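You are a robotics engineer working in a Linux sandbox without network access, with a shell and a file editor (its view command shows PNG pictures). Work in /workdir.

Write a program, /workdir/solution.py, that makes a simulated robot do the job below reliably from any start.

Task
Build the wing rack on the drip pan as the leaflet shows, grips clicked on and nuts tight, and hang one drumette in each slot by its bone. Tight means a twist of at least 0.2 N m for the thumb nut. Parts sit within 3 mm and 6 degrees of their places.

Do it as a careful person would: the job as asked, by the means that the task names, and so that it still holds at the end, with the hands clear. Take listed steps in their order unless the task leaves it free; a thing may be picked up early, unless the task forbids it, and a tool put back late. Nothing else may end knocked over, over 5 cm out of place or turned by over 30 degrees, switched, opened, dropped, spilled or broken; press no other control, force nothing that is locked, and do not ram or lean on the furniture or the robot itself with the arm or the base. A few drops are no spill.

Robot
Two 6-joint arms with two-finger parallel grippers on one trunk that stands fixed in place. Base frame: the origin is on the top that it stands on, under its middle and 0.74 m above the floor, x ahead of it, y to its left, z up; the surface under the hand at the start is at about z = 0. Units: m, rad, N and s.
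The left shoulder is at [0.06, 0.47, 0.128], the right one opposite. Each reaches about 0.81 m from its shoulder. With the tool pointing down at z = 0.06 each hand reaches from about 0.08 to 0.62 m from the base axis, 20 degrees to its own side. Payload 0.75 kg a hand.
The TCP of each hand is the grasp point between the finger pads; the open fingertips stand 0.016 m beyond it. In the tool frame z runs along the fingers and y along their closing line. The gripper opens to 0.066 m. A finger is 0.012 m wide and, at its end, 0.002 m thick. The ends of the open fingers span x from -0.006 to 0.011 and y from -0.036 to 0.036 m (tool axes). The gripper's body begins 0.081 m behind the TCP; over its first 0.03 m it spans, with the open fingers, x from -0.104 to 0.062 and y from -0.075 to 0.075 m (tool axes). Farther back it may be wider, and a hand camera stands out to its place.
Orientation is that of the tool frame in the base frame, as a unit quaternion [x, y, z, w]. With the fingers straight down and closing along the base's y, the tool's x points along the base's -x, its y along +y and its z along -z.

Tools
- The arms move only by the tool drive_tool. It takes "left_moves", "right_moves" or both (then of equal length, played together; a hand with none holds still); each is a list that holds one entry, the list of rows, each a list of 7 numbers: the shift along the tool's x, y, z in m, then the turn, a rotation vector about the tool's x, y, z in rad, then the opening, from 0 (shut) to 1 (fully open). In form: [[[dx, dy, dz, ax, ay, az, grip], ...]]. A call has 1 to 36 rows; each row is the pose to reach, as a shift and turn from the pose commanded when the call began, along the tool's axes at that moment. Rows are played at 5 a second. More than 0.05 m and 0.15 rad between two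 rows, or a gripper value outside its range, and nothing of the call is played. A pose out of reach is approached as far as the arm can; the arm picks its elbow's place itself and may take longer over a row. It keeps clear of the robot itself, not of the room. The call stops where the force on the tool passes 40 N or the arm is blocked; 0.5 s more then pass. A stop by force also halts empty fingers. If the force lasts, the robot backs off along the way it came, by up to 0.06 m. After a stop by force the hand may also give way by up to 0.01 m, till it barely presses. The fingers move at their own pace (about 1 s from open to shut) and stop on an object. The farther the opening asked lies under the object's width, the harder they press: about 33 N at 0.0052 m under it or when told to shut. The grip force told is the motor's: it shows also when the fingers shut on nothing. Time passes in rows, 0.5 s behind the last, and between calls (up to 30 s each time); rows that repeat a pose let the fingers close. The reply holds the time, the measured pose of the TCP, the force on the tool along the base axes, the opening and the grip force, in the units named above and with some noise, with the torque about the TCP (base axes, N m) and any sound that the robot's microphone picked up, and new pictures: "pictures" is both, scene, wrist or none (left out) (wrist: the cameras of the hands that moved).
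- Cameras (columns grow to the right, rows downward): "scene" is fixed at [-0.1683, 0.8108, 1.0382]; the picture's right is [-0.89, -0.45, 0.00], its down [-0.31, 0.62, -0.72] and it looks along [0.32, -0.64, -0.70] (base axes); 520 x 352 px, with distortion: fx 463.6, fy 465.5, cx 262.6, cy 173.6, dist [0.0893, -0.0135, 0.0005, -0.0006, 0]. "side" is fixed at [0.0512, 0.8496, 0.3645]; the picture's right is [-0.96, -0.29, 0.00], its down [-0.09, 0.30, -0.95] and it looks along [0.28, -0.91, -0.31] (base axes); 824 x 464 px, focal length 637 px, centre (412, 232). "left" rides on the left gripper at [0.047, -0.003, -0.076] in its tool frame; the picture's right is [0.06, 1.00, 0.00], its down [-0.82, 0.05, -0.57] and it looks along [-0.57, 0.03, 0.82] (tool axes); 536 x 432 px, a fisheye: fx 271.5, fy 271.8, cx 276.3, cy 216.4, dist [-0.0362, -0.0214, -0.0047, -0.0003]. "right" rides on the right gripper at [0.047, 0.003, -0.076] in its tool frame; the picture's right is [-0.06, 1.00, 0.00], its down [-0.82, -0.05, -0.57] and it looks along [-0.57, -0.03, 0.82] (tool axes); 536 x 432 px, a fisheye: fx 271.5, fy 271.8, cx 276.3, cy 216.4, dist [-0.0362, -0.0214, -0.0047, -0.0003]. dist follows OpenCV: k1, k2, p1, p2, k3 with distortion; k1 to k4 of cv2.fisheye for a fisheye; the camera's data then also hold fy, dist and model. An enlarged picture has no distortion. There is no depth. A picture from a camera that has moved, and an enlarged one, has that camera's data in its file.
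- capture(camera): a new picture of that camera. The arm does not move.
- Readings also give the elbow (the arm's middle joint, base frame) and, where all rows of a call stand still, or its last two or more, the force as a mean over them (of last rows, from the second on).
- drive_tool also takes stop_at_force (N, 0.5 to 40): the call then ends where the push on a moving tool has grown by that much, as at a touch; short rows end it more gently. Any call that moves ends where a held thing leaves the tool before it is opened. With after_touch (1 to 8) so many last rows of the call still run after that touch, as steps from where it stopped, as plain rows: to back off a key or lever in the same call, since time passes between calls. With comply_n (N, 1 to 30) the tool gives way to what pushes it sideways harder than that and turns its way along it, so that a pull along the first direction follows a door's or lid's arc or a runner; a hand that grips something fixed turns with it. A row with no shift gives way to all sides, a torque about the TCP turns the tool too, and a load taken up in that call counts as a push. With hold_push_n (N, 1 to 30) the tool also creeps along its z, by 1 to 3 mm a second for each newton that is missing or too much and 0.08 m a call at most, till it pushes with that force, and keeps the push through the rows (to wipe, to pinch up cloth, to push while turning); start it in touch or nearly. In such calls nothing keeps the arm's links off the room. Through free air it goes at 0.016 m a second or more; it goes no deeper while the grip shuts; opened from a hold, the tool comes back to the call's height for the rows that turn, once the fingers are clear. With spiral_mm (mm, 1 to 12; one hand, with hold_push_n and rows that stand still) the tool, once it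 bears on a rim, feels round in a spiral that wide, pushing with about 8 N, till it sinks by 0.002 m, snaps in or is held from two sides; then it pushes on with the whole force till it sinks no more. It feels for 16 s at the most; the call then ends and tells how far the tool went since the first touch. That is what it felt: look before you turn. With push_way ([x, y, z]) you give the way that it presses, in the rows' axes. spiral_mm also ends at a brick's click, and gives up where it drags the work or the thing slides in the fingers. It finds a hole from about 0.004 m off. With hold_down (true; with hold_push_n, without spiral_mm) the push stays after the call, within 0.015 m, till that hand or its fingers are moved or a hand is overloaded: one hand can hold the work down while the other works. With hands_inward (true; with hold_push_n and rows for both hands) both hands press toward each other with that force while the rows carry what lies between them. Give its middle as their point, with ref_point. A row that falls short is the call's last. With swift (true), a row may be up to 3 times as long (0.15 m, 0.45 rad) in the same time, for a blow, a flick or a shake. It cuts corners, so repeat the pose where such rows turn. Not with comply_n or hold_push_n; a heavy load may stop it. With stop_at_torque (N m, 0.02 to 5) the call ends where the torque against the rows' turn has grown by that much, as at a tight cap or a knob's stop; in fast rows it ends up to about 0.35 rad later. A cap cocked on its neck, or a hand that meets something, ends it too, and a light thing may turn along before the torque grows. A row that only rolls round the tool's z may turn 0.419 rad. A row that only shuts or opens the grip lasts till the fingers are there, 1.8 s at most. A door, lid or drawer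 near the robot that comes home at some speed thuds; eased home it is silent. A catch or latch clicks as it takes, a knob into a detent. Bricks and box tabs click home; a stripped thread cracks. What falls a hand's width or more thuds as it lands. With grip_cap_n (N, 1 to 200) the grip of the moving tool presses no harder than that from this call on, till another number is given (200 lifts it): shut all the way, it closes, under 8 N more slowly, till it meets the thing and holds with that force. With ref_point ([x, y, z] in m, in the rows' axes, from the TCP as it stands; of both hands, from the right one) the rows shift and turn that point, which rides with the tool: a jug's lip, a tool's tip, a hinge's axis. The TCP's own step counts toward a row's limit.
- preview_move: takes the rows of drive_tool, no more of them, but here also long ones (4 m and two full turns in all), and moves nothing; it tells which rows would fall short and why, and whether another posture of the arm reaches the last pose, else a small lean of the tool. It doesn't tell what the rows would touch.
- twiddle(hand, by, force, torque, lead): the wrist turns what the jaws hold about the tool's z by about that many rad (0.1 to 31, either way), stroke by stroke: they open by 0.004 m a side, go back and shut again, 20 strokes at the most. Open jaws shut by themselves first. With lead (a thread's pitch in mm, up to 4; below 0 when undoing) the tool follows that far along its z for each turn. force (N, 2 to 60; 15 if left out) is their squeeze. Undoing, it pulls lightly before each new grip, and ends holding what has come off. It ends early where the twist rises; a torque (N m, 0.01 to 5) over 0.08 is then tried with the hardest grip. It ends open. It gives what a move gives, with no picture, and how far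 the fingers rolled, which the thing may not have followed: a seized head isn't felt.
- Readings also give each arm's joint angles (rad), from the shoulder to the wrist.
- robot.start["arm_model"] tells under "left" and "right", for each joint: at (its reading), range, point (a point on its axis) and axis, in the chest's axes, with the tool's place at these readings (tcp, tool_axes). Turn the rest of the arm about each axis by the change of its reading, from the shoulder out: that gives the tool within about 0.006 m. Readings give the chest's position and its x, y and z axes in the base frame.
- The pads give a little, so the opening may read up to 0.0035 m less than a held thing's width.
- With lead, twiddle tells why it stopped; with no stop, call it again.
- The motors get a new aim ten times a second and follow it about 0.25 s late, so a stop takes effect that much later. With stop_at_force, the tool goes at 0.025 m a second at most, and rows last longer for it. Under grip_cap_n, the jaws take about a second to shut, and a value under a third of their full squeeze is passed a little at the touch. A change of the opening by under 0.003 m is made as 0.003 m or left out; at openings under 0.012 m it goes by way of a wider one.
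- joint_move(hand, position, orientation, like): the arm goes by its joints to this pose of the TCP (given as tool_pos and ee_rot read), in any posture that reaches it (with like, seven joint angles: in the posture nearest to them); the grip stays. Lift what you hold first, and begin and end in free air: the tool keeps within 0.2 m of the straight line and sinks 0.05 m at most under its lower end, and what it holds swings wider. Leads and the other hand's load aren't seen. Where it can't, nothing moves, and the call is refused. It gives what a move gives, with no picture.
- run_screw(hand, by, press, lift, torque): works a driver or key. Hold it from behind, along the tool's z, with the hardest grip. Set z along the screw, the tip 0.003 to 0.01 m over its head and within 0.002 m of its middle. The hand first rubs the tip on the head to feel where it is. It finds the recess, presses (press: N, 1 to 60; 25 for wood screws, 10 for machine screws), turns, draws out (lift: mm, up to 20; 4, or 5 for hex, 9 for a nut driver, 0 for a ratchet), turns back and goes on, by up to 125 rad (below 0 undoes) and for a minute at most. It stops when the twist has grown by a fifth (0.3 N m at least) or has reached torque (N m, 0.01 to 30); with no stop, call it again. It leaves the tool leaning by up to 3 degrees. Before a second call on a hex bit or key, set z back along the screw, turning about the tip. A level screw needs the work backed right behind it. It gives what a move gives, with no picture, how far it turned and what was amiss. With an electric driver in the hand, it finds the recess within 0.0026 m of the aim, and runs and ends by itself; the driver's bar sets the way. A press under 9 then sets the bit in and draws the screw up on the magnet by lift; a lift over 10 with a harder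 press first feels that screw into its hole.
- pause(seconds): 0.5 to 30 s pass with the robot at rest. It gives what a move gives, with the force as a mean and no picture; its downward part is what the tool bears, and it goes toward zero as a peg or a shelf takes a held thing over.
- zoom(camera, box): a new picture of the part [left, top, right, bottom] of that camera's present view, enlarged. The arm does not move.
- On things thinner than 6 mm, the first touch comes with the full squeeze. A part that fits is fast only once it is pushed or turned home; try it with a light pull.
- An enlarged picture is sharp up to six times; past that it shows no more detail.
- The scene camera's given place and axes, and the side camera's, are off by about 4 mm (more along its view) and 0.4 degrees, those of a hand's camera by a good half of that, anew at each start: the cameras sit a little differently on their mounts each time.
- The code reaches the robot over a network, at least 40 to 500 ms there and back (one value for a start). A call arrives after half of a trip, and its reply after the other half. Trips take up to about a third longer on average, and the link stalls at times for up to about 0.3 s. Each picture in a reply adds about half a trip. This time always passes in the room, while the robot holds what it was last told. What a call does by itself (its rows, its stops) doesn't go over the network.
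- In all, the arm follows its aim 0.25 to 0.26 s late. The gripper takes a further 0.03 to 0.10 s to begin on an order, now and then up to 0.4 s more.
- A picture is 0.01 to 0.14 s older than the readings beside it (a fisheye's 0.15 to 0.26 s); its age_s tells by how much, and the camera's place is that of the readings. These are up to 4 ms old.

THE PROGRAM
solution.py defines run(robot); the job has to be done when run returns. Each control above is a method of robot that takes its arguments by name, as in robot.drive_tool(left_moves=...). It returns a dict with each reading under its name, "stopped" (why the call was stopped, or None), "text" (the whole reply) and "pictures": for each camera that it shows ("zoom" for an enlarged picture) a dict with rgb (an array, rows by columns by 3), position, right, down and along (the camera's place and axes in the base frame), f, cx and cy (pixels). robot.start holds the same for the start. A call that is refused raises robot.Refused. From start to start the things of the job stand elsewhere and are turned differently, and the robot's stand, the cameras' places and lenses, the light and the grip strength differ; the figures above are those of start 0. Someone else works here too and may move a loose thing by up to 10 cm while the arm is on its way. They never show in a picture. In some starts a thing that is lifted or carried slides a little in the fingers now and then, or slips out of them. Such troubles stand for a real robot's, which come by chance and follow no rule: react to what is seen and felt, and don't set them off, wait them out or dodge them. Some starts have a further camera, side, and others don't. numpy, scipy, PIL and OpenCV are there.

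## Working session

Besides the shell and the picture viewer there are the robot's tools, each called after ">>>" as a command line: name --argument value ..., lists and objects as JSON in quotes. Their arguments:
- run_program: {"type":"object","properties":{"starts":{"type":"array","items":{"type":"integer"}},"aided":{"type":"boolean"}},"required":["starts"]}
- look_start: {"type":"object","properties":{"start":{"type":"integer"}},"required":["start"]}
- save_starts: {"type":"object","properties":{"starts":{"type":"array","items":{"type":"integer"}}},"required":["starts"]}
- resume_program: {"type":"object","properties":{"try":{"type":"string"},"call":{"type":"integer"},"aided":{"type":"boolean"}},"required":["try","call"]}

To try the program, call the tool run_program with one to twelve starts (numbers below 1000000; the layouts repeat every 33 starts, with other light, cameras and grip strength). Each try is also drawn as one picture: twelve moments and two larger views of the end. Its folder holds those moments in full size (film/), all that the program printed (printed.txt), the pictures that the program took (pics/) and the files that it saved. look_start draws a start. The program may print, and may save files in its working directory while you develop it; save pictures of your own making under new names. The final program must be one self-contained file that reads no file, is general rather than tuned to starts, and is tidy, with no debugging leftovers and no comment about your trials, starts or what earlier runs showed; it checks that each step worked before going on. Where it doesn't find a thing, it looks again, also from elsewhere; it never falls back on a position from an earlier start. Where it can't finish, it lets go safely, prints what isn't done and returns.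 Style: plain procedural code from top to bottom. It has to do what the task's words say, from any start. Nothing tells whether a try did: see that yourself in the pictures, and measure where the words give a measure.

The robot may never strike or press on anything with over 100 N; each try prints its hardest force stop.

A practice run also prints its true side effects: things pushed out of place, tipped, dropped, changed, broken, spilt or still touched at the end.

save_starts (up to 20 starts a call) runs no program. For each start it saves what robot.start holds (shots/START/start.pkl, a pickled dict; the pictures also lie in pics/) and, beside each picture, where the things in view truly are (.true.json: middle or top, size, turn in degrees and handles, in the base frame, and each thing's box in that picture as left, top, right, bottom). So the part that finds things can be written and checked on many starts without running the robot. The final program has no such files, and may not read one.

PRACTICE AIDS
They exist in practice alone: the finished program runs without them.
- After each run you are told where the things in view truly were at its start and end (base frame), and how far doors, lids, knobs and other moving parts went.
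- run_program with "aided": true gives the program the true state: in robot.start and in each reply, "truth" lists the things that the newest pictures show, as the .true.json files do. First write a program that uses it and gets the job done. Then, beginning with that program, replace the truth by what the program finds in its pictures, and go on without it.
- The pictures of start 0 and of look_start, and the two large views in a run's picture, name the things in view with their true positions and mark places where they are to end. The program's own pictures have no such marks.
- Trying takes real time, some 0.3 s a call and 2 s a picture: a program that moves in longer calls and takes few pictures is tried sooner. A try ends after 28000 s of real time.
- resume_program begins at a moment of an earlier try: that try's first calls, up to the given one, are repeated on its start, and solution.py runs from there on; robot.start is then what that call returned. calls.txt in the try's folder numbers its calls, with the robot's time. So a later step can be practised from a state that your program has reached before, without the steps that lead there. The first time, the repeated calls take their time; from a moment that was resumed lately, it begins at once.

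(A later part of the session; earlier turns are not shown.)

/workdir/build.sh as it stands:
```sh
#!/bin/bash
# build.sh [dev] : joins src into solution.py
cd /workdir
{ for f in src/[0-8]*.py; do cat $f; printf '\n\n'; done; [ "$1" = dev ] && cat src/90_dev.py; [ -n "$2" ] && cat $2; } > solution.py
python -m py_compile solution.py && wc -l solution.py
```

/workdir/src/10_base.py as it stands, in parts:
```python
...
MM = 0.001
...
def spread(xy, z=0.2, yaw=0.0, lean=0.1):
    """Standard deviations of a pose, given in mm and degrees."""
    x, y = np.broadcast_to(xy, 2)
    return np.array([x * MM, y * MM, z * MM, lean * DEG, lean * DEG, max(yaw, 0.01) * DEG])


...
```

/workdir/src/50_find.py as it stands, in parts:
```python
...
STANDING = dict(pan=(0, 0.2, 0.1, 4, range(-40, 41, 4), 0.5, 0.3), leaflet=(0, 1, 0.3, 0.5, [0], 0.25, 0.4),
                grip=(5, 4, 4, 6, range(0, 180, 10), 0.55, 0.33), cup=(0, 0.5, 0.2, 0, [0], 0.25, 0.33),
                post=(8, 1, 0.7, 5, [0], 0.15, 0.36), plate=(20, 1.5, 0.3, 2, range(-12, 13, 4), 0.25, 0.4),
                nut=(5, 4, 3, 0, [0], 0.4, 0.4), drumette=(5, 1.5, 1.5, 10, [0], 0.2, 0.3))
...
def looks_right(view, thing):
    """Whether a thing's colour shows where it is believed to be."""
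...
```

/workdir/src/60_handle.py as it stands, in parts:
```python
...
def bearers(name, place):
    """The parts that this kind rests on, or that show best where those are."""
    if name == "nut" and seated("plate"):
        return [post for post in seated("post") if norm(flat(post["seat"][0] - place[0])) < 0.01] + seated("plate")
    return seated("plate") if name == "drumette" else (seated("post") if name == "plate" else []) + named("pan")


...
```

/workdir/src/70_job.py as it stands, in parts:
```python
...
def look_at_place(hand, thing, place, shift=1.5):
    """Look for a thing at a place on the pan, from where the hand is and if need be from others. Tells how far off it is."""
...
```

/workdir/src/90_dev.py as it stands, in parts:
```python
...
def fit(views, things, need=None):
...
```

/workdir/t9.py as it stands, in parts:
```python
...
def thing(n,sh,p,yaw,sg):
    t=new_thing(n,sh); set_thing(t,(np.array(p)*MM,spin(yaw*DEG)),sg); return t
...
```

```bash
cd /workdir && cat src/60_handle.py
```

```text
# ---------------------------------------------------------------- choosing a grasp

def hold(height, inset, width, openings, yaws, offsets=(0,), pitches=range(-30, 41, 10), best=0, ahead=3):
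    """The ways to take a kind: at what height on it, how far from the fingertips, and so on (mm, degrees, N)."""
    grasps = []
    for yaw in yaws:
        for pitch in pitches:
            for offset in offsets:
                rot = pointing_down(yaw * DEG, pitch * DEG)
                pos = (np.array([offset, 0, height]) - rot @ [ahead, 0, 16 - inset]) * MM
                cost = abs(pitch - best) / 20 + (pitch < 0) * 0.2 + abs(offset) / 8
                grasps += [dict(pose=(pos, rot), pitch=pitch, offset=offset, width=width * MM, opening=wide * MM,
                                cost=cost + (openings[0] - wide) / 8) for wide in openings]
    return sorted(grasps, key=lambda grasp: grasp["cost"])


ALL_ROUND = range(0, 360, 30)
GRASPS = dict(grip=hold(11, 5, 18.3, (34, 25), (0, 180), (0, -20, 20)),
              cup=hold(21, 7, 45, (62, 54), ALL_ROUND),
              post=hold(88, 10, 16, (34,), (0, 90, 180, 270), best=10),
              plate=hold(13, 7, 6, (24,), (0, 180), pitches=(0, 10, 20)),
              nut=hold(11.5, 6, 26.2, (42, 35), ALL_ROUND, ahead=0.5),
              drumette=hold(75.7, 4.5, 18.5, (38,), ALL_ROUND, best=10),
              pan=hold(9, 3, 56.2, (66,), ALL_ROUND, pitches=(0, 10, 20)))
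# the yaws at which each kind looks the same
SYMMETRY = dict(grip=(0, 180), cup=ALL_ROUND, post=(0, 90, 180, 270), plate=(0, 180), nut=ALL_ROUND, drumette=ALL_ROUND, pan=(0,))
IN_HAND = np.array([0.8 * MM, 0.5 * MM, 0.8 * MM, 0.7 * DEG, 1.0 * DEG, 0.7 * DEG])
SLIPPED = np.array([4 * MM, 0.5 * MM, 4 * MM, 1 * DEG, 8 * DEG, 1.5 * DEG])


def stance_cost(hand, pose, width, things, lift):
    """How awkward it is for the hand to stand here and to rise by lift."""
    spare = min(spare_reach(hand, pose), spare_reach(hand, raised(pose, lift)))
    if not can_reach(hand, pose) or spare < 0:
        return np.inf
    gap = min(clearance(raised(pose, height), width, things) for height in (0, lift))
    body = min(clearance(raised(pose, height), None, things) for height in (0, lift))
    cost = 4 * ramp(gap, 0.006, 0) ** 2 + 40 * ramp(gap, 0.0005, -0.005) + 4 * ramp(body, 0.02, 0) ** 2 + 3 * ramp(spare, 0.035, 0) ** 2
    return cost + (roll_of(hand, pose) / np.pi) ** 2


def plan_move(thing, start, goal, lifts=(0.01, 0.01), suits=None):
    """The hand, grasp and final yaw that take a thing from start to goal most easily; cost is infinite if none does."""
    best = dict(cost=np.inf)
    for hand in HANDS:
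        things, known = surroundings(hand, [thing], alone=True), {}

        def cost_at(pose, width, lift):
            key = (*pose[0].round(4), *pose[1].round(2).ravel(), width)
            if key not in known:
                known[key] = stance_cost(hand, pose, width, things, lift)
            return known[key]

        for grasp in GRASPS[thing["name"]]:
            if grasp["cost"] < min(best["cost"], 15):
                taking = grasp["cost"] + cost_at(compose(start, grasp["pose"]), grasp["opening"], lifts[0])
                for yaw in np.array(SYMMETRY[thing["name"]]) * DEG if taking < min(best["cost"], 15) else ():
                    end = compose(turned_by(goal, yaw), grasp["pose"])
                    if suits is None or suits(hand, grasp, end):
                        cost = taking + cost_at(end, grasp["width"] + 0.006, lifts[1])
                        if cost < min(best["cost"], 15):
                            best = dict(cost=cost, thing=thing, hand=hand, grasp=grasp, yaw=yaw)
    return best


# ---------------------------------------------------------------- taking things up and setting them down

def outline_of(thing, low=-1.0, high=1.0):
    pos, rot = pose_of(thing)
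    points = thing["shape"]["bulk"]
    return points[(points[:, 2] > low) & (points[:, 2] < high)] @ rot.T + pos


def match_oval(views, thing):
    """Give a drumette the oval shape that suits these views best."""
    def share(shape):
        thing["shape"] = shape
        return fit(views, [thing])[0]

    if thing["name"] == "drumette":
        thing["shape"] = max(OVAL_DRUMETTES, key=share)


def fit_either(views, things, thing, usual, unusual, need):
    """Fit with the usual uncertainty of one thing, or with the unusual one if that shows clearly better."""
    which, value, shares = [one is thing for one in things].index(True), thing["value"], []
    for sigma in (usual, unusual):
        set_thing(thing, value, sigma, thing["hand"])
        if sigma is usual:
            match_oval(views, thing)
        shares.append(fit(views, things)[which])
    set_thing(thing, value, unusual if shares[1] > shares[0] + 0.05 else usual, thing["hand"])
    note("either", thing["name"], np.array(shares) * 100)
    return min(fit(views, things, need)) >= need


def examine(hand, thing):
    """See from close by exactly how a thing stands."""
    name, (pos, rot) = thing["name"], thing["value"]
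    _, z, lean, turned, _, _, least_share = STANDING[name]
    views = [wide_view(hand) if name in ("plate", "pan") else close_view(hand, outline_of(thing), 22)]
    if name == "pan":
        loosen(thing, spread(3, 0.05, 1, 0.02))
        seen = fit(views, [thing], least_share)[0] >= least_share
    else:
        thing["value"] = pos, spin(heading(thing))
        seen = fit_either(views, [thing], thing, spread(4, z, turned, 0.3), spread(4, z, turned, 1.5 * lean), least_share)
    if not seen or norm(thing["value"][0] - pos) > 0.015 or not looks_right(views[0], thing):
        thing["value"] = pos, rot
        raise Lost(thing)


def hover(hand, thing, grasp):
    """Go to where the open fingers stand well over a thing."""
    park(other(hand))
    ARM[hand]["grip"] = max(grasp["opening"] / FULL_OPENING, 0.8)
    pose = compose(pose_of(thing), grasp["pose"])
    travel(hand, raised(pose, outline_of(thing)[:, 2].max() - pose[0][2] + 0.051))


def seize(hand, thing, grasp):
    """Come down on a thing and shut the fingers on it."""
    pose = compose(pose_of(thing), grasp["pose"])
    ARM[hand]["grip"] = grasp["opening"] / FULL_OPENING
    move(hand, raised(pose, min(outline_of(thing)[:, 2].max() - pose[0][2] + 0.02, 0.03)))
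    settle(hand, 1.5 * MM)
    move(hand, pose, 0.005)
    miss = settle(hand, 0.9 * MM, 1.5 * MM)
    pos, rot = compose(inverse(tool_pose(hand)), pose_of(thing))
    set_grip(hand, 0, grip_cap_n=200)
    note("take", thing["name"], "miss", miss * 1000, "width", opening(hand) * 1000, "force", LINK["reading"][hand + "_gripper_force"], "moved", (tool_pose(hand)[0] - pose[0]) * 1000)
    if not grasp["width"] - 0.005 < opening(hand) < grasp["width"] + 0.003:
        set_grip(hand, grasp["opening"])
        raise Lost(thing)
    square_on = inverse(grasp["pose"])
    pitched = turn_vector(rot @ square_on[1].T) * [0, 1, 0]
    set_thing(thing, (pos * [1, 0, 1], turn(pitched) @ square_on[1]), IN_HAND, hand)
    thing["grasp"] = grasp


def take(hand, thing, grasp):
    hover(hand, thing, grasp)
    examine(hand, thing)
    seize(hand, thing, grasp)


def tool_for(thing, goal):
    return compose(goal, inverse(thing["value"]))


def rise(hand, height, step=0.012):
    move(hand, raised(aim_of(hand), height), step)


def let_go(hand, margin=8 * MM):
    """Open a little and draw the hand up clear of the thing."""
    thing = held_by(hand)
    press(hand, 0)
    pose = pose_of(thing)
    set_grip(hand, opening(hand) + margin + 2 * MM)
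    set_thing(thing, pose, spread(1.5, 1, 1.5, 1))
    rise(hand, outline_of(thing)[:, 2].max() - aim_of(hand)[0][2] + 0.045)
    ARM[hand]["grip"] = 1.0


# ---------------------------------------------------------------- places on the pan

# how far a fitted part may stand from its drawn place
SEAT_PLAY = dict(grip=spread(0.7, 0.5, 1, 1), cup=spread(0.7, 0.5, 0, 0.2), post=spread(0.25, 0.6, 0.7, 0.5),
                 plate=spread(1, 0.7, 0.4, 0.3), nut=spread(1, 1, 0, 0.5), drumette=spread(2, 1.5, 0, 3))


def seat(x=0.0, y=0.0, z=0.0):
    """A place on the pan, in mm."""
    return np.array([x, y, z]) * MM, np.eye(3)


def seat_pose(place):
    return compose(named("pan")[0]["value"], place)


def seated(name):
    return [thing for thing in named(name) if thing["seat"]]


def carry_along(shift=0.0):
    """Allow for a shift of the pan by so many mm, and put the fitted parts where that leaves them."""
    pan, cov = named("pan")[0], BELIEF["cov"]
    loosen(pan, spread(shift, 0.03 * shift, shift / 3, 0.01 * shift))
    for thing in THINGS:
        if thing["seat"] and not thing["hand"]:
            thing["value"] = seat_pose(thing["seat"])
            lever = twists_of(pan["value"][0] - thing["value"][0], np.eye(3))
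            cov[thing["index"], :] = lever @ cov[pan["index"], :]
            cov[:, thing["index"]] = cov[:, pan["index"]] @ lever.T
            loosen(thing, SEAT_PLAY[thing["name"]])


def bearers(name, place):
    """The parts that this kind rests on, or that show best where those are."""
    if name == "nut" and seated("plate"):
        return [post for post in seated("post") if norm(flat(post["seat"][0] - place[0])) < 0.01] + seated("plate")
    return seated("plate") if name == "drumette" else (seated("post") if name == "plate" else []) + named("pan")


def target(name, place):
    """The pose of a place, as the parts that bear it truly stand."""
    parts = bearers(name, place)
    base = parts[-1]
    pos, rot = compose(base["value"], compose(inverse(base["seat"]), place) if base["seat"] else place)
    tips = sorted((spot_on(post, z=STUD_TOP * MM) for post in parts[:-1]), key=lambda tip: tip[0])
    if len(tips) == 2:
        rot = spin(bearing(tips[1] - tips[0]) - heading(base)) @ rot
    return (flat(np.mean(tips, axis=0)) + pos * UP if tips else pos), rot


def off_target(thing, place):
    """How far a thing is from a place, along the pan's axes."""
    return (pose_of(thing)[0] - target(thing["name"], place)[0]) @ named("pan")[0]["value"][1]


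def side_views(hand):
    """Both ends of the rack, seen from beside it."""
    views = []
    for x in (-90, 90):
        middle = seat_pose(seat(x, 0, 90))[0]
        views.append(look_from(hand, middle, bearing(middle - shoulder(hand)), 0.29, 35 * DEG, 20 * DEG))
        views += [close_view(hand, np.vstack([outline_of(post, low=0.07), spot_on(post, z=0.15)]), 25) for post in seated("post")]
    return views


def take_aim(hand, thing, place, height):
    """Hold the thing over its place on the pan, and see exactly how both stand."""
    name = thing["name"]
    pos, rot = raised(tool_for(thing, target(name, place)), height)
    if name == "plate":
        travel(hand, (pos, rot))
        views = [wide_view(hand)] + side_views(other(hand))
    elif name == "drumette":
        travel(hand, (pos, rot))
        views = [wide_view(hand), close_view(hand, outline_of(thing), 40)]
    else:
        travel(hand, (pos - 0.015 * unit(flat(rot[:, 0])), rot))
        patch = seat_pose(place)[0] + (height - 0.018) * UP + 0.02 * np.array([[1, 1, 0], [1, -1, 0], [-1, 1, 0], [-1, -1, 0]])
        views = [wide_view(hand), close_view(hand, np.vstack([outline_of(thing, high=0.03), patch]))]
    carry_along(1.5)
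    if not fit_either(views, [thing, *bearers(name, place)], thing, IN_HAND, SLIPPED, 0.3):
        raise Trouble(f"the pan or the {name} is not where it should be")


def dip(hand, thing, place, depth, roll):
    """Bring the held thing down on the mouth of its place, at this height over its seat. Tells whether it went in."""
    goal = tool_for(thing, target(thing["name"], place))
    press(hand, 0)
    move(hand, raised(goal, depth + 0.005), 0.006)
    miss = settle(hand, 0.6 * MM, 2 * MM, thing["value"][0], roll)
    move(hand, raised(goal, depth - 0.006), 0.003, rest=1)
    if off_target(thing, place)[2] > depth - 0.003:
        note("   first", off_target(thing, place) * 1000)
        press(hand, 4)
    note("enter", thing["name"], "miss", miss * 1000, "off", off_target(thing, place) * 1000, "depth", depth * 1000, "turn", turn_vector(pose_of(thing)[1] @ target(thing["name"], place)[1].T) / DEG)
    return off_target(thing, place)[2] < depth - 0.003


def lower_into(hand, thing, place, depth, force, roll=0.009):
    """Lower the held thing into its place and press it home."""
    for _ in range(4):
        take_aim(hand, thing, place, depth + 0.018)
        if any(dip(hand, thing, place, depth, roll) for _ in range(2)):
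            move(hand, tool_for(thing, target(thing["name"], place)), 0.005)
            press(hand, force)
            note("home", thing["name"], "off", off_target(thing, place) * 1000, LINK["reading"][hand + "_ft_force"])
            if off_target(thing, place)[2] < 0.003:
                return
        press(hand, 0)
        move(hand, raised(tool_for(thing, target(thing["name"], place)), depth + 0.012), 0.005)
    raise Trouble(f"the {thing['name']} does not go into its place")


def set_down(hand, thing, place):
    take_aim(hand, thing, place, 0.03)
    move(hand, raised(tool_for(thing, seat_pose(place)), 0.004), 0.008)
    settle(hand, 1.5 * MM)
    rise(hand, -0.004, 0.003)
    press(hand, 3)
    let_go(hand)
```

```bash
cd /workdir && cat src/70_job.py src/80_main.py src/90_dev.py; cat x.py; cat dv.py fv.py st.py
```

```text
# ---------------------------------------------------------------- the steps of the leaflet

POST_FOOT = PAN_FLOOR
PLATE_FOOT = POST_FOOT + SHOULDER
RACK_TOP = PLATE_FOOT + PLATE_TOP
HANGING = RACK_TOP - 68.3
THREAD = 6.0
JOB = dict(done=[])


def look_at_place(hand, thing, place, shift=1.5):
    """Look for a thing at a place on the pan, from where the hand is and if need be from others. Tells how far off it is."""
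    name = thing["name"]
    sigma, support = spread(3, 2, STANDING[name][3] / 2, 1.5), [] if name == "plate" else bearers(name, place)[-1:]
    travel(hand, aim_of(hand), rest=1)
    for swing in (0, 0.9, -0.9):
        middle = target(name, place)[0] + thing["shape"]["bulk"][:, 2].max() * UP
        views = [look_from(hand, middle, bearing(middle - shoulder(hand)) + swing, 0.19, 15 * DEG, 5 * DEG) if swing else wide_view(hand)]
        carry_along(8 if swing else shift)
        set_thing(thing, target(name, place), sigma)
        if support and (swing or shift > 2) and fit(views, support, 0.3)[0] >= 0.3:
            set_thing(thing, target(name, place), sigma)
        if support:
            views.append(close_view(hand, outline_of(thing), 25))
        match_oval(views, thing)
        if min(fit(views, [thing] + support, 0.3)) >= 0.3 and looks_right(views[0], thing):
            note("seated", name, off_target(thing, place) * 1000, "lean", turn_vector(thing["value"][1] @ seat_pose(place)[1].T) / DEG)
            return norm(off_target(thing, place))
    raise Lost(thing)


def check_seated(hand, thing, place, tolerance=3 * MM):
    """Look whether a thing that was let go sits in its place; if so it belongs to the pan from now on."""
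    if look_at_place(hand, thing, place, 5 if thing["name"] == "nut" else 1.5) > tolerance:
        raise Lost(thing)
    thing["seat"] = place


def click_on(hand, grip, place):
    LINK["heard"] = ""
    lower_into(hand, grip, place, (RIB_TOP - TAB_TOP) * MM, 24)
    if "snap" not in LINK["heard"]:
        press(hand, 32)
    if "snap" not in LINK["heard"]:
        raise Trouble("the grip did not click")
    let_go(hand, 6 * MM)


def set_in_ring(hand, cup, place):
    lower_into(hand, cup, place, (RING_TOP - PAN_FLOOR) * MM, 4)
    let_go(hand)


def plug_in(hand, post, place):
    lower_into(hand, post, place, (SOCKET_TOP - POST_FOOT) * MM, 15)
    let_go(hand)


def lay_on_posts(hand, plate, place):
    lower_into(hand, plate, place, (STUD_TOP - SHOULDER) * MM, 5, roll=0.003)
    let_go(hand)


def twist_on(hand):
    return LINK["reading"][hand + "_wrist_torque"][2]


def run_down(hand, angle, step, force, idle):
    """Turn the held nut by about this angle, stroke by stroke. Tells whether it got snug; idle collects the twists before."""
    width, things = opening(hand) + 0.013, surroundings(hand, THINGS)
    half = next((half for half in np.arange(1.4, 0.6, -0.1) if abs(ARM[hand]["joints"][5]) + half < 2.95 and all(
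        clearance(turned_by(aim_of(hand), way * half), width, things) > 0.012 for way in (1, -1))), 0.6)
    for stroke in range(int((angle + half) / (2 * half))):
        if stroke:
            roll(hand, -2 * half, width)
            miss = settle(hand, 1.5 * MM, 3 * MM, roll=0.05)
        if not roll(hand, 2 * half if stroke else half, 0, step, grip_cap_n=force, stop_at_torque=0.2):
            return True
        idle.append(twist_on(hand))
        note("   stroke", half, (tool_pose(hand)[0] - aim_of(hand)[0]) * 1000, twist_on(hand), opening(hand) * 1000)
    return False


def tighten(hand, friction):
    """Twist on in small steps. Tells whether the nut has twice withstood well over the twist that is asked."""
    twists = [0]
    press(hand, 5)
    while len(twists) < 11 and sum(twist > 0.36 for twist in twists) < 2 and opening(hand) > 0.021:
        roll(hand, 0.09, 0, 0.04)
        twists.append(twist_on(hand) - friction)
    press(hand, 0)
    note("twists", np.array(twists) * 100, "friction", friction, opening(hand) * 1000)
    return sum(twist > 0.26 for twist in twists) >= 2


def screw_on(hand, nut, place):
    """Set the nut on its stud, run it down lightly, then with fresh grips turn it snug and tight."""
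    def release():
        set_thing(nut, target("nut", place), spread(2, 2))
        set_grip(hand, 0.045)
        move(hand, raised(compose(nut["value"], nut["grasp"]["pose"]), 0.045))

    lower_into(hand, nut, raised(place, THREAD * MM), (STUD_TOP - SHOULDER - PLATE_TOP - THREAD) * MM, 3)
    press(hand, 0)
    idle = []
    snug = run_down(hand, 30, 0.41, 10, idle)
    for _ in range(8):
        release()
        look_at_place(hand, nut, place, 5)
        seize(hand, nut, nut["grasp"])
        if not snug:
            snug = run_down(hand, 13, 0.12, 200, idle)
        elif tighten(hand, np.median(idle or [0.06])):
            return release()
        else:
            snug = False
    raise Trouble("the nut does not get tight")


def hang(hand, drumette, place):
    """Slide the bone into its slot from the side, and let the knuckle down on the plate."""
    def at(out):
        return place[0] * [1, out / SLOT_SEAT, 1], place[1]

    def go(out, lift, step):
        move(hand, raised(tool_for(drumette, target("drumette", at(out))), lift * MM), step)

    take_aim(hand, drumette, at(80), 0.07)
    neck = drumette["value"][0] + drumette["value"][1] @ [0, 0, 0.06]
    go(80, 7, 0.015)
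    go(58, 7, 0.01)
    miss = settle(hand, 0.8 * MM, 2.5 * MM, neck)
    go(SLOT_SEAT, 7, 0.006)
    note("hang miss", miss * 1000, "in", off_target(drumette, place) * 1000, LINK["reading"][hand + "_ft_force"])
    go(SLOT_SEAT, 1, 0.004)
    settle(hand, 1.2 * MM, 2 * MM, neck)
    note("hang down", off_target(drumette, place) * 1000, LINK["reading"][hand + "_ft_force"])
    let_go(hand)


def working_place(pan):
    """The pose of the pan, near its present one, in which the arms reach all of the rack best."""
    pos, yaw = pan["value"][0], heading(pan)
    things = [(pose_of(one), one["shape"]) for one in THINGS if one["value"] is not None and one is not pan and not one["seat"]] + FIXTURES
    free = min(least_gap([(pan["value"], PAN_BULK)], things), 0.008)

    def worth(pose):
        far, near, middle = (pose[0] + pose[1] @ [x * MM, 0, 0.15] for x in (SOCKET_X, -SOCKET_X, 0))
        margins = [max(spare_reach(hand, (far, pointing_down(0))) - 0.006 * (hand == "left") for hand in HANDS),
                   spare_reach("right", (far, pointing_down(90 * DEG, 25 * DEG))),
                   spare_reach("left", (middle, pointing_down(0, 20 * DEG))), norm(near[:2]) - 0.11]
        return min(*margins, 0.015) - 0.05 * abs(pose[0][1] - pos[1]) - 0.02 * abs(bearing(pose[1][:, 0]))

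    poses = [(np.array([x, pos[1] + dy, 0]), spin(yaw + change)) for x in np.arange(0.225, 0.28, 0.005)
             for dy in np.arange(-0.06, 0.041, 0.005) for change in np.arange(-12, 13, 2) * DEG]
    for goal in sorted(poses, key=worth, reverse=True):
        way = [(pos + share * (goal[0] - pos), spin(yaw + share * (bearing(goal[1][:, 0]) - yaw))) for share in (1, 0.75, 0.5, 0.25)]
        if all(least_gap([(pose, PAN_BULK)], things) >= free - MM for pose in way):
            note("working place", goal[0] * 1000, bearing(goal[1][:, 0]) / DEG, worth(goal) * 1000, "from", pos * 1000, yaw / DEG)
            return goal
    raise Trouble("there is no room to draw the pan nearer")


def draw_pan_nearer():
    """Slide the pan by its ring to where both posts are in reach from straight above."""
    pan = named("pan")[0]
    goal = working_place(pan)
    riders = [thing for thing in THINGS if thing["seat"]]
    for thing in riders:
        thing["value"] = None
    plan = plan_move(pan, pan["value"], goal)
    carry_along()
    hand = plan["hand"]
    take(hand, pan, plan["grasp"])
    for _ in range(4):
        miss = flat(goal[0] - pose_of(pan)[0])
        note("slide", miss * 1000, (bearing(goal[1][:, 0]) - heading(pan)) / DEG)
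        if norm(miss) < 2 * MM:
            break
        pos, rot = aim_of(hand)
        move(hand, (pos + miss, spin(bearing(goal[1][:, 0]) - heading(pan)) @ rot), 0.006)
    pos, rot = tool_pose(hand)
    move(hand, (flat(pos) + aim_of(hand)[0] * UP, rot), 0.005)
    let_go(hand)
    set_thing(pan, (flat(pan["value"][0]), spin(heading(pan))), spread(3, 0.2, 2))
    carry_along()
    rise(hand, 0.06)
    examine(hand, pan)
    carry_along()


def from_outside(hand, grasp, pose):
    """The fingers close along the rack, and the hand leans away from it."""
    pan = named("pan")[0]["value"]
    return (pose[1][:, 0] @ pan[1][:, 1]) * np.sign((pose[0] - pan[0]) @ pan[1][:, 1]) > 0.75


FLOOR_DEPOTS = [seat(x, y, PAN_FLOOR) for x in (-75, 75) for y in (-42, 42)]
PLATE_DEPOTS = [seat(x, 0, RACK_TOP) for x in (-92, 92)]
# per kind: how it is fitted, how far it is lifted at either end, which grasps suit its place, and where it may be regrasped
FITTING = dict(grip=(click_on, (0.012, 0.015), lambda hand, grasp, pose: grasp["offset"] == 0 and abs(grasp["pitch"]) < 35, FLOOR_DEPOTS),
               cup=(set_in_ring, (0.012, 0.015), None, FLOOR_DEPOTS),
               post=(plug_in, (0.03, 0.04), None, []),
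               plate=(lay_on_posts, (0.02, 0.023), None, []),
               nut=(screw_on, (0.012, 0.018), lambda hand, grasp, pose: grasp["pitch"] == 0 and pose[1][0, 0] < -0.8, PLATE_DEPOTS),
               drumette=(hang, (0.02, 0.008), from_outside, []))


def plan_route(name, place):
    """The first move on the easiest way of any loose thing of this kind to the place; it may end at a depot."""
    _, lifts, suits, depots = FITTING[name]
    goal, loose = seat_pose(place), [thing for thing in named(name) if thing["value"] is not None and not thing["seat"]]
    if not loose:
        raise Lost(next(thing for thing in named(name) if not thing["seat"]))
    if name == "drumette":
        loose = sorted(loose, key=lambda thing: -thing["value"][0][1] * np.sign(place[0][1]))[:(len(loose) - 1) % 6 + 1]
        loose = sorted(loose, key=lambda thing: norm(thing["value"][0] - goal[0]))[:2]
    plans = [dict(plan_move(thing, thing["value"], goal, lifts, suits), place=place) for thing in loose]
    for depot in depots if min(plan["cost"] for plan in plans) > 6 else ():
        for thing in loose:
            if all(one is thing or one["value"] is None or one["name"] in ("pan", "plate") or norm(one["value"][0] - seat_pose(depot)[0]) > 0.04 for one in THINGS):
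                plan = plan_move(thing, thing["value"], seat_pose(depot))
                cost = plan["cost"] + plan_move(thing, seat_pose(depot), goal, lifts, suits)["cost"] + 2
                plans.append(dict(plan, cost=cost, place=depot))
    plan = min(plans, key=lambda plan: plan["cost"])
    if plan["cost"] == np.inf:
        raise Trouble(f"no {name} can be reached")
    note("plan", name, plan["hand"], "cost", plan["cost"], {k: plan["grasp"][k] for k in ("pitch", "offset", "opening")}, "to", plan["place"][0] * 1000, "from", plan["thing"]["value"][0] * 1000)
    return plan


def install(name, place):
    """Bring one thing of this kind to its place, by way of a depot if need be."""
    fit_in, lifts = FITTING[name][:2]
    for _ in range(8):
        try:
            plan = plan_route(name, place)
            hand, thing, goal = plan["hand"], plan["thing"], turned_by(plan["place"], plan["yaw"])
            take(hand, thing, plan["grasp"])
            rise(hand, lifts[0], 0.008)
            keep_state("holding")
            if plan["place"] is place:
                fit_in(hand, thing, goal)
                return check_seated(hand, thing, goal)
            set_down(hand, thing, goal)
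        except Lost as lost:
            note("LOST", lost)
            find_again(lost.thing)
    raise Trouble(f"a {name} could not be brought to its place")


def steps():
    slots = (2.5 - np.arange(6)) * SLOT_PITCH
    return ([(f"grip {k + 1}", install, "grip", seat(0, y, TAB_TOP)) for k, y in enumerate((-RIB_Y, RIB_Y))]
            + [("steam cup", install, "cup", seat(0, 0, PAN_FLOOR)), ("room to work", draw_pan_nearer)]
            + [(f"post {k + 1}", install, "post", seat(x, 0, POST_FOOT)) for k, x in enumerate((-SOCKET_X, SOCKET_X))]
            + [("plate", install, "plate", seat(0, 0, PLATE_FOOT))]
            + [(f"nut {k + 1}", install, "nut", seat(x, 0, RACK_TOP)) for k, x in enumerate((-SOCKET_X, SOCKET_X))]
            + [(f"{hand} drumette {k + 1}", install, "drumette", seat(x, side_of(hand) * SLOT_SEAT, HANGING))
               for hand in HANDS for k, x in enumerate(slots)])
def assemble():
    for label, step, *details in steps():
        if label not in JOB["done"]:
            note("STEP", label)
            step(*details)
            JOB["done"].append(label)
            keep_state(label.replace(" ", "_"))


def run(robot):
    set_up(robot)
    survey()
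    keep_state("surveyed")
    assemble()
# ---------------------------------------------------------------- development only
import pickle, traceback, os, time as _time, copy as _copy
np.set_printoptions(precision=1, suppress=True, linewidth=200)
DEV = dict(n=0, calls=0, log=None, t0=0)


def note(*a):
    if DEV["log"] is None:
        DEV["log"] = open("log.txt", "w")
    print("%4d %6.1f" % (DEV["calls"], LINK["reading"]["time"]), *["%.2f" % x if isinstance(x, (float, np.floating)) else x for x in a], file=DEV["log"], flush=True)


def keep_state(name):
    shapes = {id(s): k for k, s in SHAPES.items()}
    saved = [(t, t["shape"]) for t in THINGS]
    for t, s in saved:
        t["shape"] = shapes.get(id(s), s)
    pickle.dump((ARM, BELIEF, THINGS, DEV["calls"], {k: v for k, v in LINK["reading"].items() if k not in ("pictures", "arm_model")}, FIXTURES, globals().get("JOB")), open("state_%s.pkl" % name, "wb"))
    for t, s in saved:
        t["shape"] = s
    note("state", name)


def take_state(data):
    a, b, c, DEV["calls"], reading, f, job = data
    ARM.clear(); ARM.update(a); BELIEF.clear(); BELIEF.update(b); THINGS[:] = c; FIXTURES[:] = f
    LINK["reading"] = reading
    if job is not None:
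        JOB.clear(); JOB.update(job)
    for t in THINGS:
        if isinstance(t["shape"], str):
            t["shape"] = SHAPES.get(t["shape"])


def resume(robot, run, name):
    import glob
    LINK["robot"] = robot
    take_state(pickle.load(open(glob.glob("/workdir/runs/%s*/state_%s.pkl" % (run, name))[0], "rb")))
    DEV["n"] = 100 * (len(glob.glob("/workdir/runs/*")) % 9 + 1) * 0


_call, _fit, _make_view, _run = call, fit, make_view, run


def call(control, **arguments):
    reply = _call(control, **arguments)
    DEV["calls"] += 1
    if "left_tool_pos" in reply:
        extra = [l for l in reply["text"].split("\n") if l and not l.startswith(("left_", "right_", "chest", "time")) and "joints allow" not in l]
        if extra or reply["stopped"]:
            note("  *", control, reply["stopped"], " | ".join(extra)[:400])
    with open("replies.pkl", "ab") as f:
        pickle.dump((DEV["calls"], control, arguments, {k: v for k, v in reply.items() if k != "pictures"}, {h: _copy.deepcopy({k: ARM[h].get(k) for k in ("joints", "command", "way", "bias")}) for h in HANDS}), f)
    return reply


def make_view(hand, picture):
    view = _make_view(hand, picture)
    DEV["n"] += 1
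    view["n"] = DEV["n"]
    pickle.dump(dict(view, image=cv2.imencode(".png", picture["rgb"])[1]), open("view_%03d.pkl" % DEV["n"], "wb"))
    return view


def overlay(view, things, text=""):
    image = np.ascontiguousarray(view["image"][..., ::-1]).clip(0, 255).astype(np.uint8)
    solids = blockers(view)
    for t in things:
        if t["value"] is not None:
            for u in expected_edges(view, t, solids)[1]:
                cv2.circle(image, tuple(int(x) for x in u * 16), 12, (0, 255, 0), -1, cv2.LINE_AA, 4)
    cv2.putText(image, str(text), (3, 16), 0, 0.5, (255, 255, 0), 1)
    return image


def fit(views, things, need=None):
    if DEV.get("offline") or need is None:
        return _fit(views, things, need)
    DEV["f"] = DEV.get("f", 0) + 1
    name = "%03d_%d" % (views[-1]["n"], DEV["f"])
    saved = DEV["log"]; DEV["log"] = open(os.devnull, "w"); keep_state("fit" + name); DEV["log"] = saved
    pickle.dump(([v["n"] for v in views], [[t is x for x in THINGS].index(True) for t in things], need), open("args_fit%s.pkl" % name, "wb"))
    before = [t["value"] for t in things]
    shares = _fit(views, things, need)
    note("fit", name, " ".join("%s %.2f d%s r%s" % (t["name"], s, (t["value"][0] - b[0]) * 1000, turn_vector(t["value"][1] @ b[1].T) / DEG) for t, s, b in zip(things, shares, before)), "" if (shares >= need).all() else "REJECTED")
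    for v in views:
        cv2.imwrite("fit_%s_%03d.jpg" % (name, v["n"]), overlay(v, things, name + " " + " ".join("%s %.2f" % (t["name"], s) for t, s in zip(things, shares))))
    return shares


def run(robot):
    t0 = _time.time()
    try:
        _run(robot)
    except Exception:
        print(traceback.format_exc()[-900:])
        note(traceback.format_exc())
    note("end", "real", _time.time() - t0, "cpu", _time.process_time())
    keep_state("end")
def _run(robot):
    resume(robot, "027", "fit023_19")
    nut = [n for n in named("nut") if not n["seat"]][0]
    nut["seat"] = seat(SOCKET_X, 0, RACK_TOP); JOB["done"].append("nut 2")
    JOB["done"] += [f"{h} drumette {k}" for h in HANDS for k in (3, 4, 5)] + ["right drumette 2"]
    assemble()
import pickle,glob,copy,time,sys,os,json
for f in sorted(glob.glob('/workdir/src/*.py')): exec(compile(open(f).read(),f,'exec'))
np.set_printoptions(precision=2,suppress=True,linewidth=200)
from mont import mont
DEV['offline']=True; DEV['log']=sys.stdout; make_view=_make_view
class Fake: pass
def rundir(run): return glob.glob(f'/workdir/runs/{run}*')[0] if not os.path.isdir(f'/workdir/runs/{run}') else f'/workdir/runs/{run}'
def state(run,name): take_state(pickle.load(open(f'{rundir(run)}/state_{name}.pkl','rb')))
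def view_of(run,n):
    v=pickle.load(open(f'{rundir(run)}/view_{n:03d}.pkl','rb')); v['image']=cv2.GaussianBlur(cv2.imdecode(v['image'],1).astype(np.float32),(0,0),0.7); return v
def fit_case(run,name):
    name=os.path.basename(glob.glob(f'{rundir(run)}/args_fit{name}*')[0])[8:-4]
    state(run,'fit'+name); a,b,need=pickle.load(open(f'{rundir(run)}/args_fit{name}.pkl','rb')); return [view_of(run,n) for n in a],[THINGS[k] for k in b],need
def replies(run):
    f=open(f'{rundir(run)}/replies.pkl','rb'); out=[]
    while True:
        try: out.append(pickle.load(f))
        except EOFError: return out
def bgr(view): return np.ascontiguousarray(view['image'][...,::-1]).clip(0,255).astype(np.uint8)
def draw(view,things,sc=1,text=''):
    I=cv2.resize(bgr(view),None,fx=sc,fy=sc,interpolation=cv2.INTER_CUBIC); B=blockers(view)
    for t in things:
        if t['value'] is None: continue
        for u in expected_edges(view,t,B)[1]: cv2.circle(I,tuple(int(x) for x in ((u+.5)*sc-.5)*16),14,(0,255,0),-1,cv2.LINE_AA,4)
    cv2.putText(I,str(text),(3,16),0,0.5,(255,255,0),1); return I
import sys,glob,cv2
from mont import mont
# fv.py run cols scale name...   (montage of the fit overlays)
run=glob.glob(f'/workdir/runs/{sys.argv[1]}*')[0]
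fs=[f for n in sys.argv[4:] for f in sorted(glob.glob(f'{run}/fit_{n}*.jpg'))]
def sq(I):
    s=536/max(I.shape[:2]); return cv2.resize(I,None,fx=s,fy=s) if s!=1 else I
mont([sq(cv2.imread(f)) for f in fs],int(sys.argv[2]),'/workdir/v/a.png',float(sys.argv[3])); print([f.split('/')[-1] for f in fs])
from dv import *
def show(run,hand,a,b):
    state(run,'end'); off=ARM[hand]['offsets']['value']
    for n,c,ar,r,A in replies(run):
        if a<=n<=b and 'left_tool_pos' in r:
            LINK['reading']=r; q=read_joints(hand); W=A[hand]
            pos,rot,axes,points=forward(hand,q+off); miss=jacobian(axes,points,pos)[:3]@(W['joints']-q)
            print(n,c[:5],len(ar.get(hand+'_moves',[[]])[0]),'err',((W['joints']-q)*1000).round(1),'bias',(W['bias']*1000).round(1),'way',W['way'].round(1),'miss',(miss*1000).round(1),'F',r[hand+'_ft_force'])
if __name__=='__main__': show(sys.argv[1],sys.argv[2],int(sys.argv[3]),int(sys.argv[4]))
```

```bash
cd /workdir && ls runs | tail -5; cat runs/030*/log.txt | cut -c1-220 | head -120
```

```text
027_start0
028_start0
029_start0
030_start0
off0
 582  977.0 STEP left drumette 1
 582  977.0 plan drumette left cost 1.68 {'pitch': 10, 'offset': 0, 'opening': 0.038} to [105.   29.7  45.7] from [329.3 329.5   4.3]
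 585  986.8 either drumette [46.2 46.4]
 585  986.8 fit 001_1 drumette 0.46 d[0.8 1.1 2.1] r[  0.2  -0.1 -10.5] 
 588  991.6 take drumette miss [-0.6 -0.3 -0.1] width 16.30 force 33.30 moved [-0.8  1.1 -1.1]
 589  993.2 state holding
 592  998.3 either drumette [40.1 42.2]
 592  998.3 fit 003_2 drumette 0.40 d[-1.6  0.6  0.4] r[-0.   0.6  0.1] plate 0.55 d[ 0.2 -1.2  0.6] r[ 0.1  0.1 -0.1] 
 598 1008.0 hang miss [-0.3 -0.5  0. ] in [-1.3  1.3  8.4] [-2.8, 5.2, -0.6]
 599 1009.1 hang down [-1.   1.  -0.3] [2.4, -2.8, 5.5]
 604 1013.4 fit 005_3 drumette 0.44 d[-0.6  0.5  1.4] r[-0.1 -0.8  5.1] plate 0.60 d[0.1 0.1 0.5] r[0.1 0.2 0.2] 
 606 1017.0 fit 006_4 plate 0.70 d[-0.5  0.1 -0.3] r[-0.2 -0.1  0.1] 
 607 1017.0 fit 007_5 drumette 0.48 d[-1.6  0.5  1.7] r[ 0.7 -0.1  1.7] plate 0.61 d[0.3 0.1 0.1] r[ 0.1  0.1 -0.1] 
 607 1017.0 seated drumette [-1.8  0.4  1.7] lean [ 0.5 -0.1  1.8]
 607 1017.0 state left_drumette_1
 607 1017.0 STEP left drumette 2
 607 1017.0 plan drumette left cost 0.84 {'pitch': 10, 'offset': 0, 'opening': 0.038} to [63.  29.7 45.7] from [265.8 313.6   3.2]
 609 1021.4 either drumette [41. 41.]
 609 1021.4 fit 008_6 drumette 0.42 d[0.6 0.7 2.8] r[ 0.4 -0.3  6.7] 
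 615 1029.7 take drumette miss [ 0.5 -0.1  0.6] width 16.30 force 32.40 moved [-0.3  1.8 -0.8]
 616 1031.3 state holding
 619 1036.3 either drumette [33.5 35.9]
 619 1036.3 fit 010_7 drumette 0.34 d[-1.  -0.   0.7] r[ 0.6 -0.2 -0. ] plate 0.53 d[ 0.  -0.1  1. ] r[ 0.1 -0.1 -0.4] 
 626 1047.2 hang miss [ 0.3 -0.5 -0.5] in [-0.7  1.6  8.4] [-1.3, 5.2, -1.9]
 627 1048.2 hang down [-0.6  0.4  2.2] [1.1, -0.9, 0.1]
 632 1052.5 fit 012_8 drumette 0.47 d[ 0.2 -2.1 -0.3] r[-1.4 -1.1 -1.8] plate 0.58 d[ 0.2 -0.2  0.6] r[0.3 0.1 0.5] 
 632 1052.5 seated drumette [ 0.3 -2.8 -1. ] lean [-1.4 -1.1 -2.1]
 632 1052.5 state left_drumette_2
 632 1052.5 STEP left drumette 6
 632 1052.5 plan drumette left cost 1.46 {'pitch': 0, 'offset': 0, 'opening': 0.038} to [-105.    29.7   45.7] from [200.3 295.9   6.1]
 634 1057.1 either drumette [45.7 45.6]
 634 1057.1 fit 013_9 drumette 0.45 d[1.7 1.2 0.7] r[-0.4  0.2 19.6] 
 647 1072.4 take drumette miss [ 0.3 -1.7 -1.1] width 16.30 force 32.90 moved [ 1.1 -0.3  1.8]
 648 1074.1 state holding
 651 1079.0 either drumette [41.5 43.6]
 651 1079.0 fit 015_10 drumette 0.42 d[-0.6  0.2  2.7] r[0.2 0.1 0.4] plate 0.61 d[-0.3  0.7  0.2] r[-0.4  0.1  0.1] 
 659 1090.8 hang miss [ 0.3  0.2 -0.2] in [0.5 1.3 7.7] [-0.3, 5.1, -1.5]
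 660 1091.8 hang down [-0.  -0.2 -0.3] [0.3, -2.9, 3.8]
 665 1096.2 fit 017_11 drumette 0.50 d[ 0.1 -0.1 -0.6] r[ 0.2 -0.5  3.5] plate 0.65 d[ 0.7 -0.1  0.9] r[-0.2  0.2  0. ] 
 667 1101.4 fit 018_12 plate 0.66 d[-0.4 -0.3 -0.1] r[-0.   0.2 -0. ] 
 668 1101.4 fit 019_13 drumette 0.46 d[-0.3  1.1  0.4] r[ 0.4 -0.7 -8.9] plate 0.65 d[ 0.5 -0.1  0.1] r[0. 0. 0.] 
 668 1101.4 seated drumette [-0.7  1.2  0.3] lean [ 0.4 -0.5 -8.9]
 668 1101.4 state left_drumette_6
 668 1101.4 STEP right drumette 1
 668 1101.4 plan drumette right cost 0.84 {'pitch': 10, 'offset': 0, 'opening': 0.038} to [105.  -29.7  45.7] from [ 363.3 -457.     5.8]
 671 1108.1 either drumette [34.3 40.4]
 671 1108.1 fit 020_14 drumette 0.35 d[ 0.6  1.8 -0.4] r[ 0.5 -0.  -0.1] 
 676 1115.0 take drumette miss [ 0.7 -0.4  1.5] width 16.30 force 32.90 moved [-0.8 -0.7 -1.3]
 677 1116.7 state holding
 680 1122.2 either drumette [38.2 35.5]
 680 1122.2 fit 022_15 drumette 0.38 d[-1.2  0.2  0.6] r[-0.1 -0.6 -0. ] plate 0.78 d[-1.1  0.8  0.2] r[-0.1  0.1 -0.1] 
 685 1131.0 hang miss [-0.2 -0.1 -0. ] in [ 0.2 -0.4  7.2] [-2.6, -3.1, -2.1]
 686 1132.0 hang down [0.4 0.7 2.2] [0.5, -0.8, 0.3]
 691 1136.7 fit 024_16 drumette 0.52 d[-0.6 -1.5  2. ] r[-0.4  0.4 10.3] plate 0.70 d[-0.  -0.1  0.1] r[-0.2  0.   0.1] 
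 693 1139.4 fit 025_17 plate 0.72 d[ 0.3 -0.1  0.1] r[ 0.   0.1 -0.2] 
 694 1139.4 fit 026_18 drumette 0.54 d[-0.7  0.2 -0.1] r[-0.2  0.4 -5. ] plate 0.70 d[-0.2 -0.1 -0. ] r[ 0.1  0.1 -0. ] 
 696 1144.5 fit 027_19 plate 0.72 d[-0.5  0.1 -0.1] r[ 0.  -0.   0.1] 
 697 1144.5 fit 028_20 drumette 0.43 d[ 0.7 -0.9 -4.1] r[-1.   0.1  3.6] plate 0.68 d[0.3 0.  0.1] r[-0.2  0.1  0.1] 
 697 1144.5 seated drumette [ 0.4 -0.9 -4.1] lean [-1.   0.1  3.5]
 697 1144.5 LOST a drumette is not where it was
 721 1187.7   * drive_tool None left hand out of reach, approached as far as the arm can: row 9 (row 9: joint 5 at its end (1 is at the shoulder); short by 0.013 m and 0.017 rad)
 739 1215.4 fit 046_21 drumette 0.24 d[0. 0. 0.] r[0. 0. 0.] REJECTED
 739 1215.4 fit 043_22 drumette 0.28 d[0. 0. 0.] r[0. 0. 0.] REJECTED
 739 1215.4 fit 037_23 drumette 0.01 d[0. 0. 0.] r[0. 0. 0.] REJECTED
 739 1215.4 fit 035_24 drumette 0.08 d[0. 0. 0.] r[0. 0. 0.] REJECTED
 739 1215.4 Traceback (most recent call last):
  File "solution.py", line 1839, in install
    return check_seated(hand, thing, goal)
  File "solution.py", line 1630, in check_seated
    raise Lost(thing)
<run_path>.Lost: a drumette is not where it was

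During handling of the above exception, another exception occurred:

Traceback (most recent call last):
  File "solution.py", line 1967, in run
    _run(robot)
    ~~~~^^^^^^^
  File "solution.py", line 1978, in _run
    assemble()
    ~~~~~~~~^^
  File "solution.py", line 1862, in assemble
    step(*details)
    ~~~~^^^^^^^^^^
  File "solution.py", line 1843, in install
    find_again(lost.thing)
    ~~~~~~~~~~^^^^^^^^^^^^
  File "solution.py", line 1295, in find_again
    raise Trouble(f"a {thing['name']} is not to be seen")
<run_path>.Trouble: a drumette is not to be seen

 739 1215.4 end real 367.30 cpu 15.44
 739 1215.4 state end
```

```bash
cd /workdir && rm -rf src_bak2 && cp -r src src_bak2 && python - <<'E'
import re
p='src/70_job.py'; s=open(p).read()
s=s.replace("""    sigma, support = spread(3, 2, STANDING[name][3] / 2, 1.5), [] if name == "plate" else bearers(name, place)[-1:]
""","""    sigma = spread(3, 0.8 if name == "drumette" else 2, STANDING[name][3] / 2, 1.5)
    support = [] if name == "plate" else bearers(name, place)[-1:]
""")
s=s.replace("""        if min(fit(views, [thing] + support, 0.3)) >= 0.3 and looks_right(views[0], thing):
""","""        if min(fit(views, [thing] + support, 0.3)) >= 0.3 and (name == "drumette" or looks_right(views[0], thing)):
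""")
s=s.replace("""    if look_at_place(hand, thing, place, 5 if thing["name"] == "nut" else 1.5) > tolerance:""","""    if look_at_place(hand, thing, place, 5 if thing["name"] == "nut" else 1.5) > tolerance + 2 * MM * (thing["name"] == "drumette"):""")
open(p,'w').write(s)
E
./build.sh dev
```

```text
1973 solution.py
```

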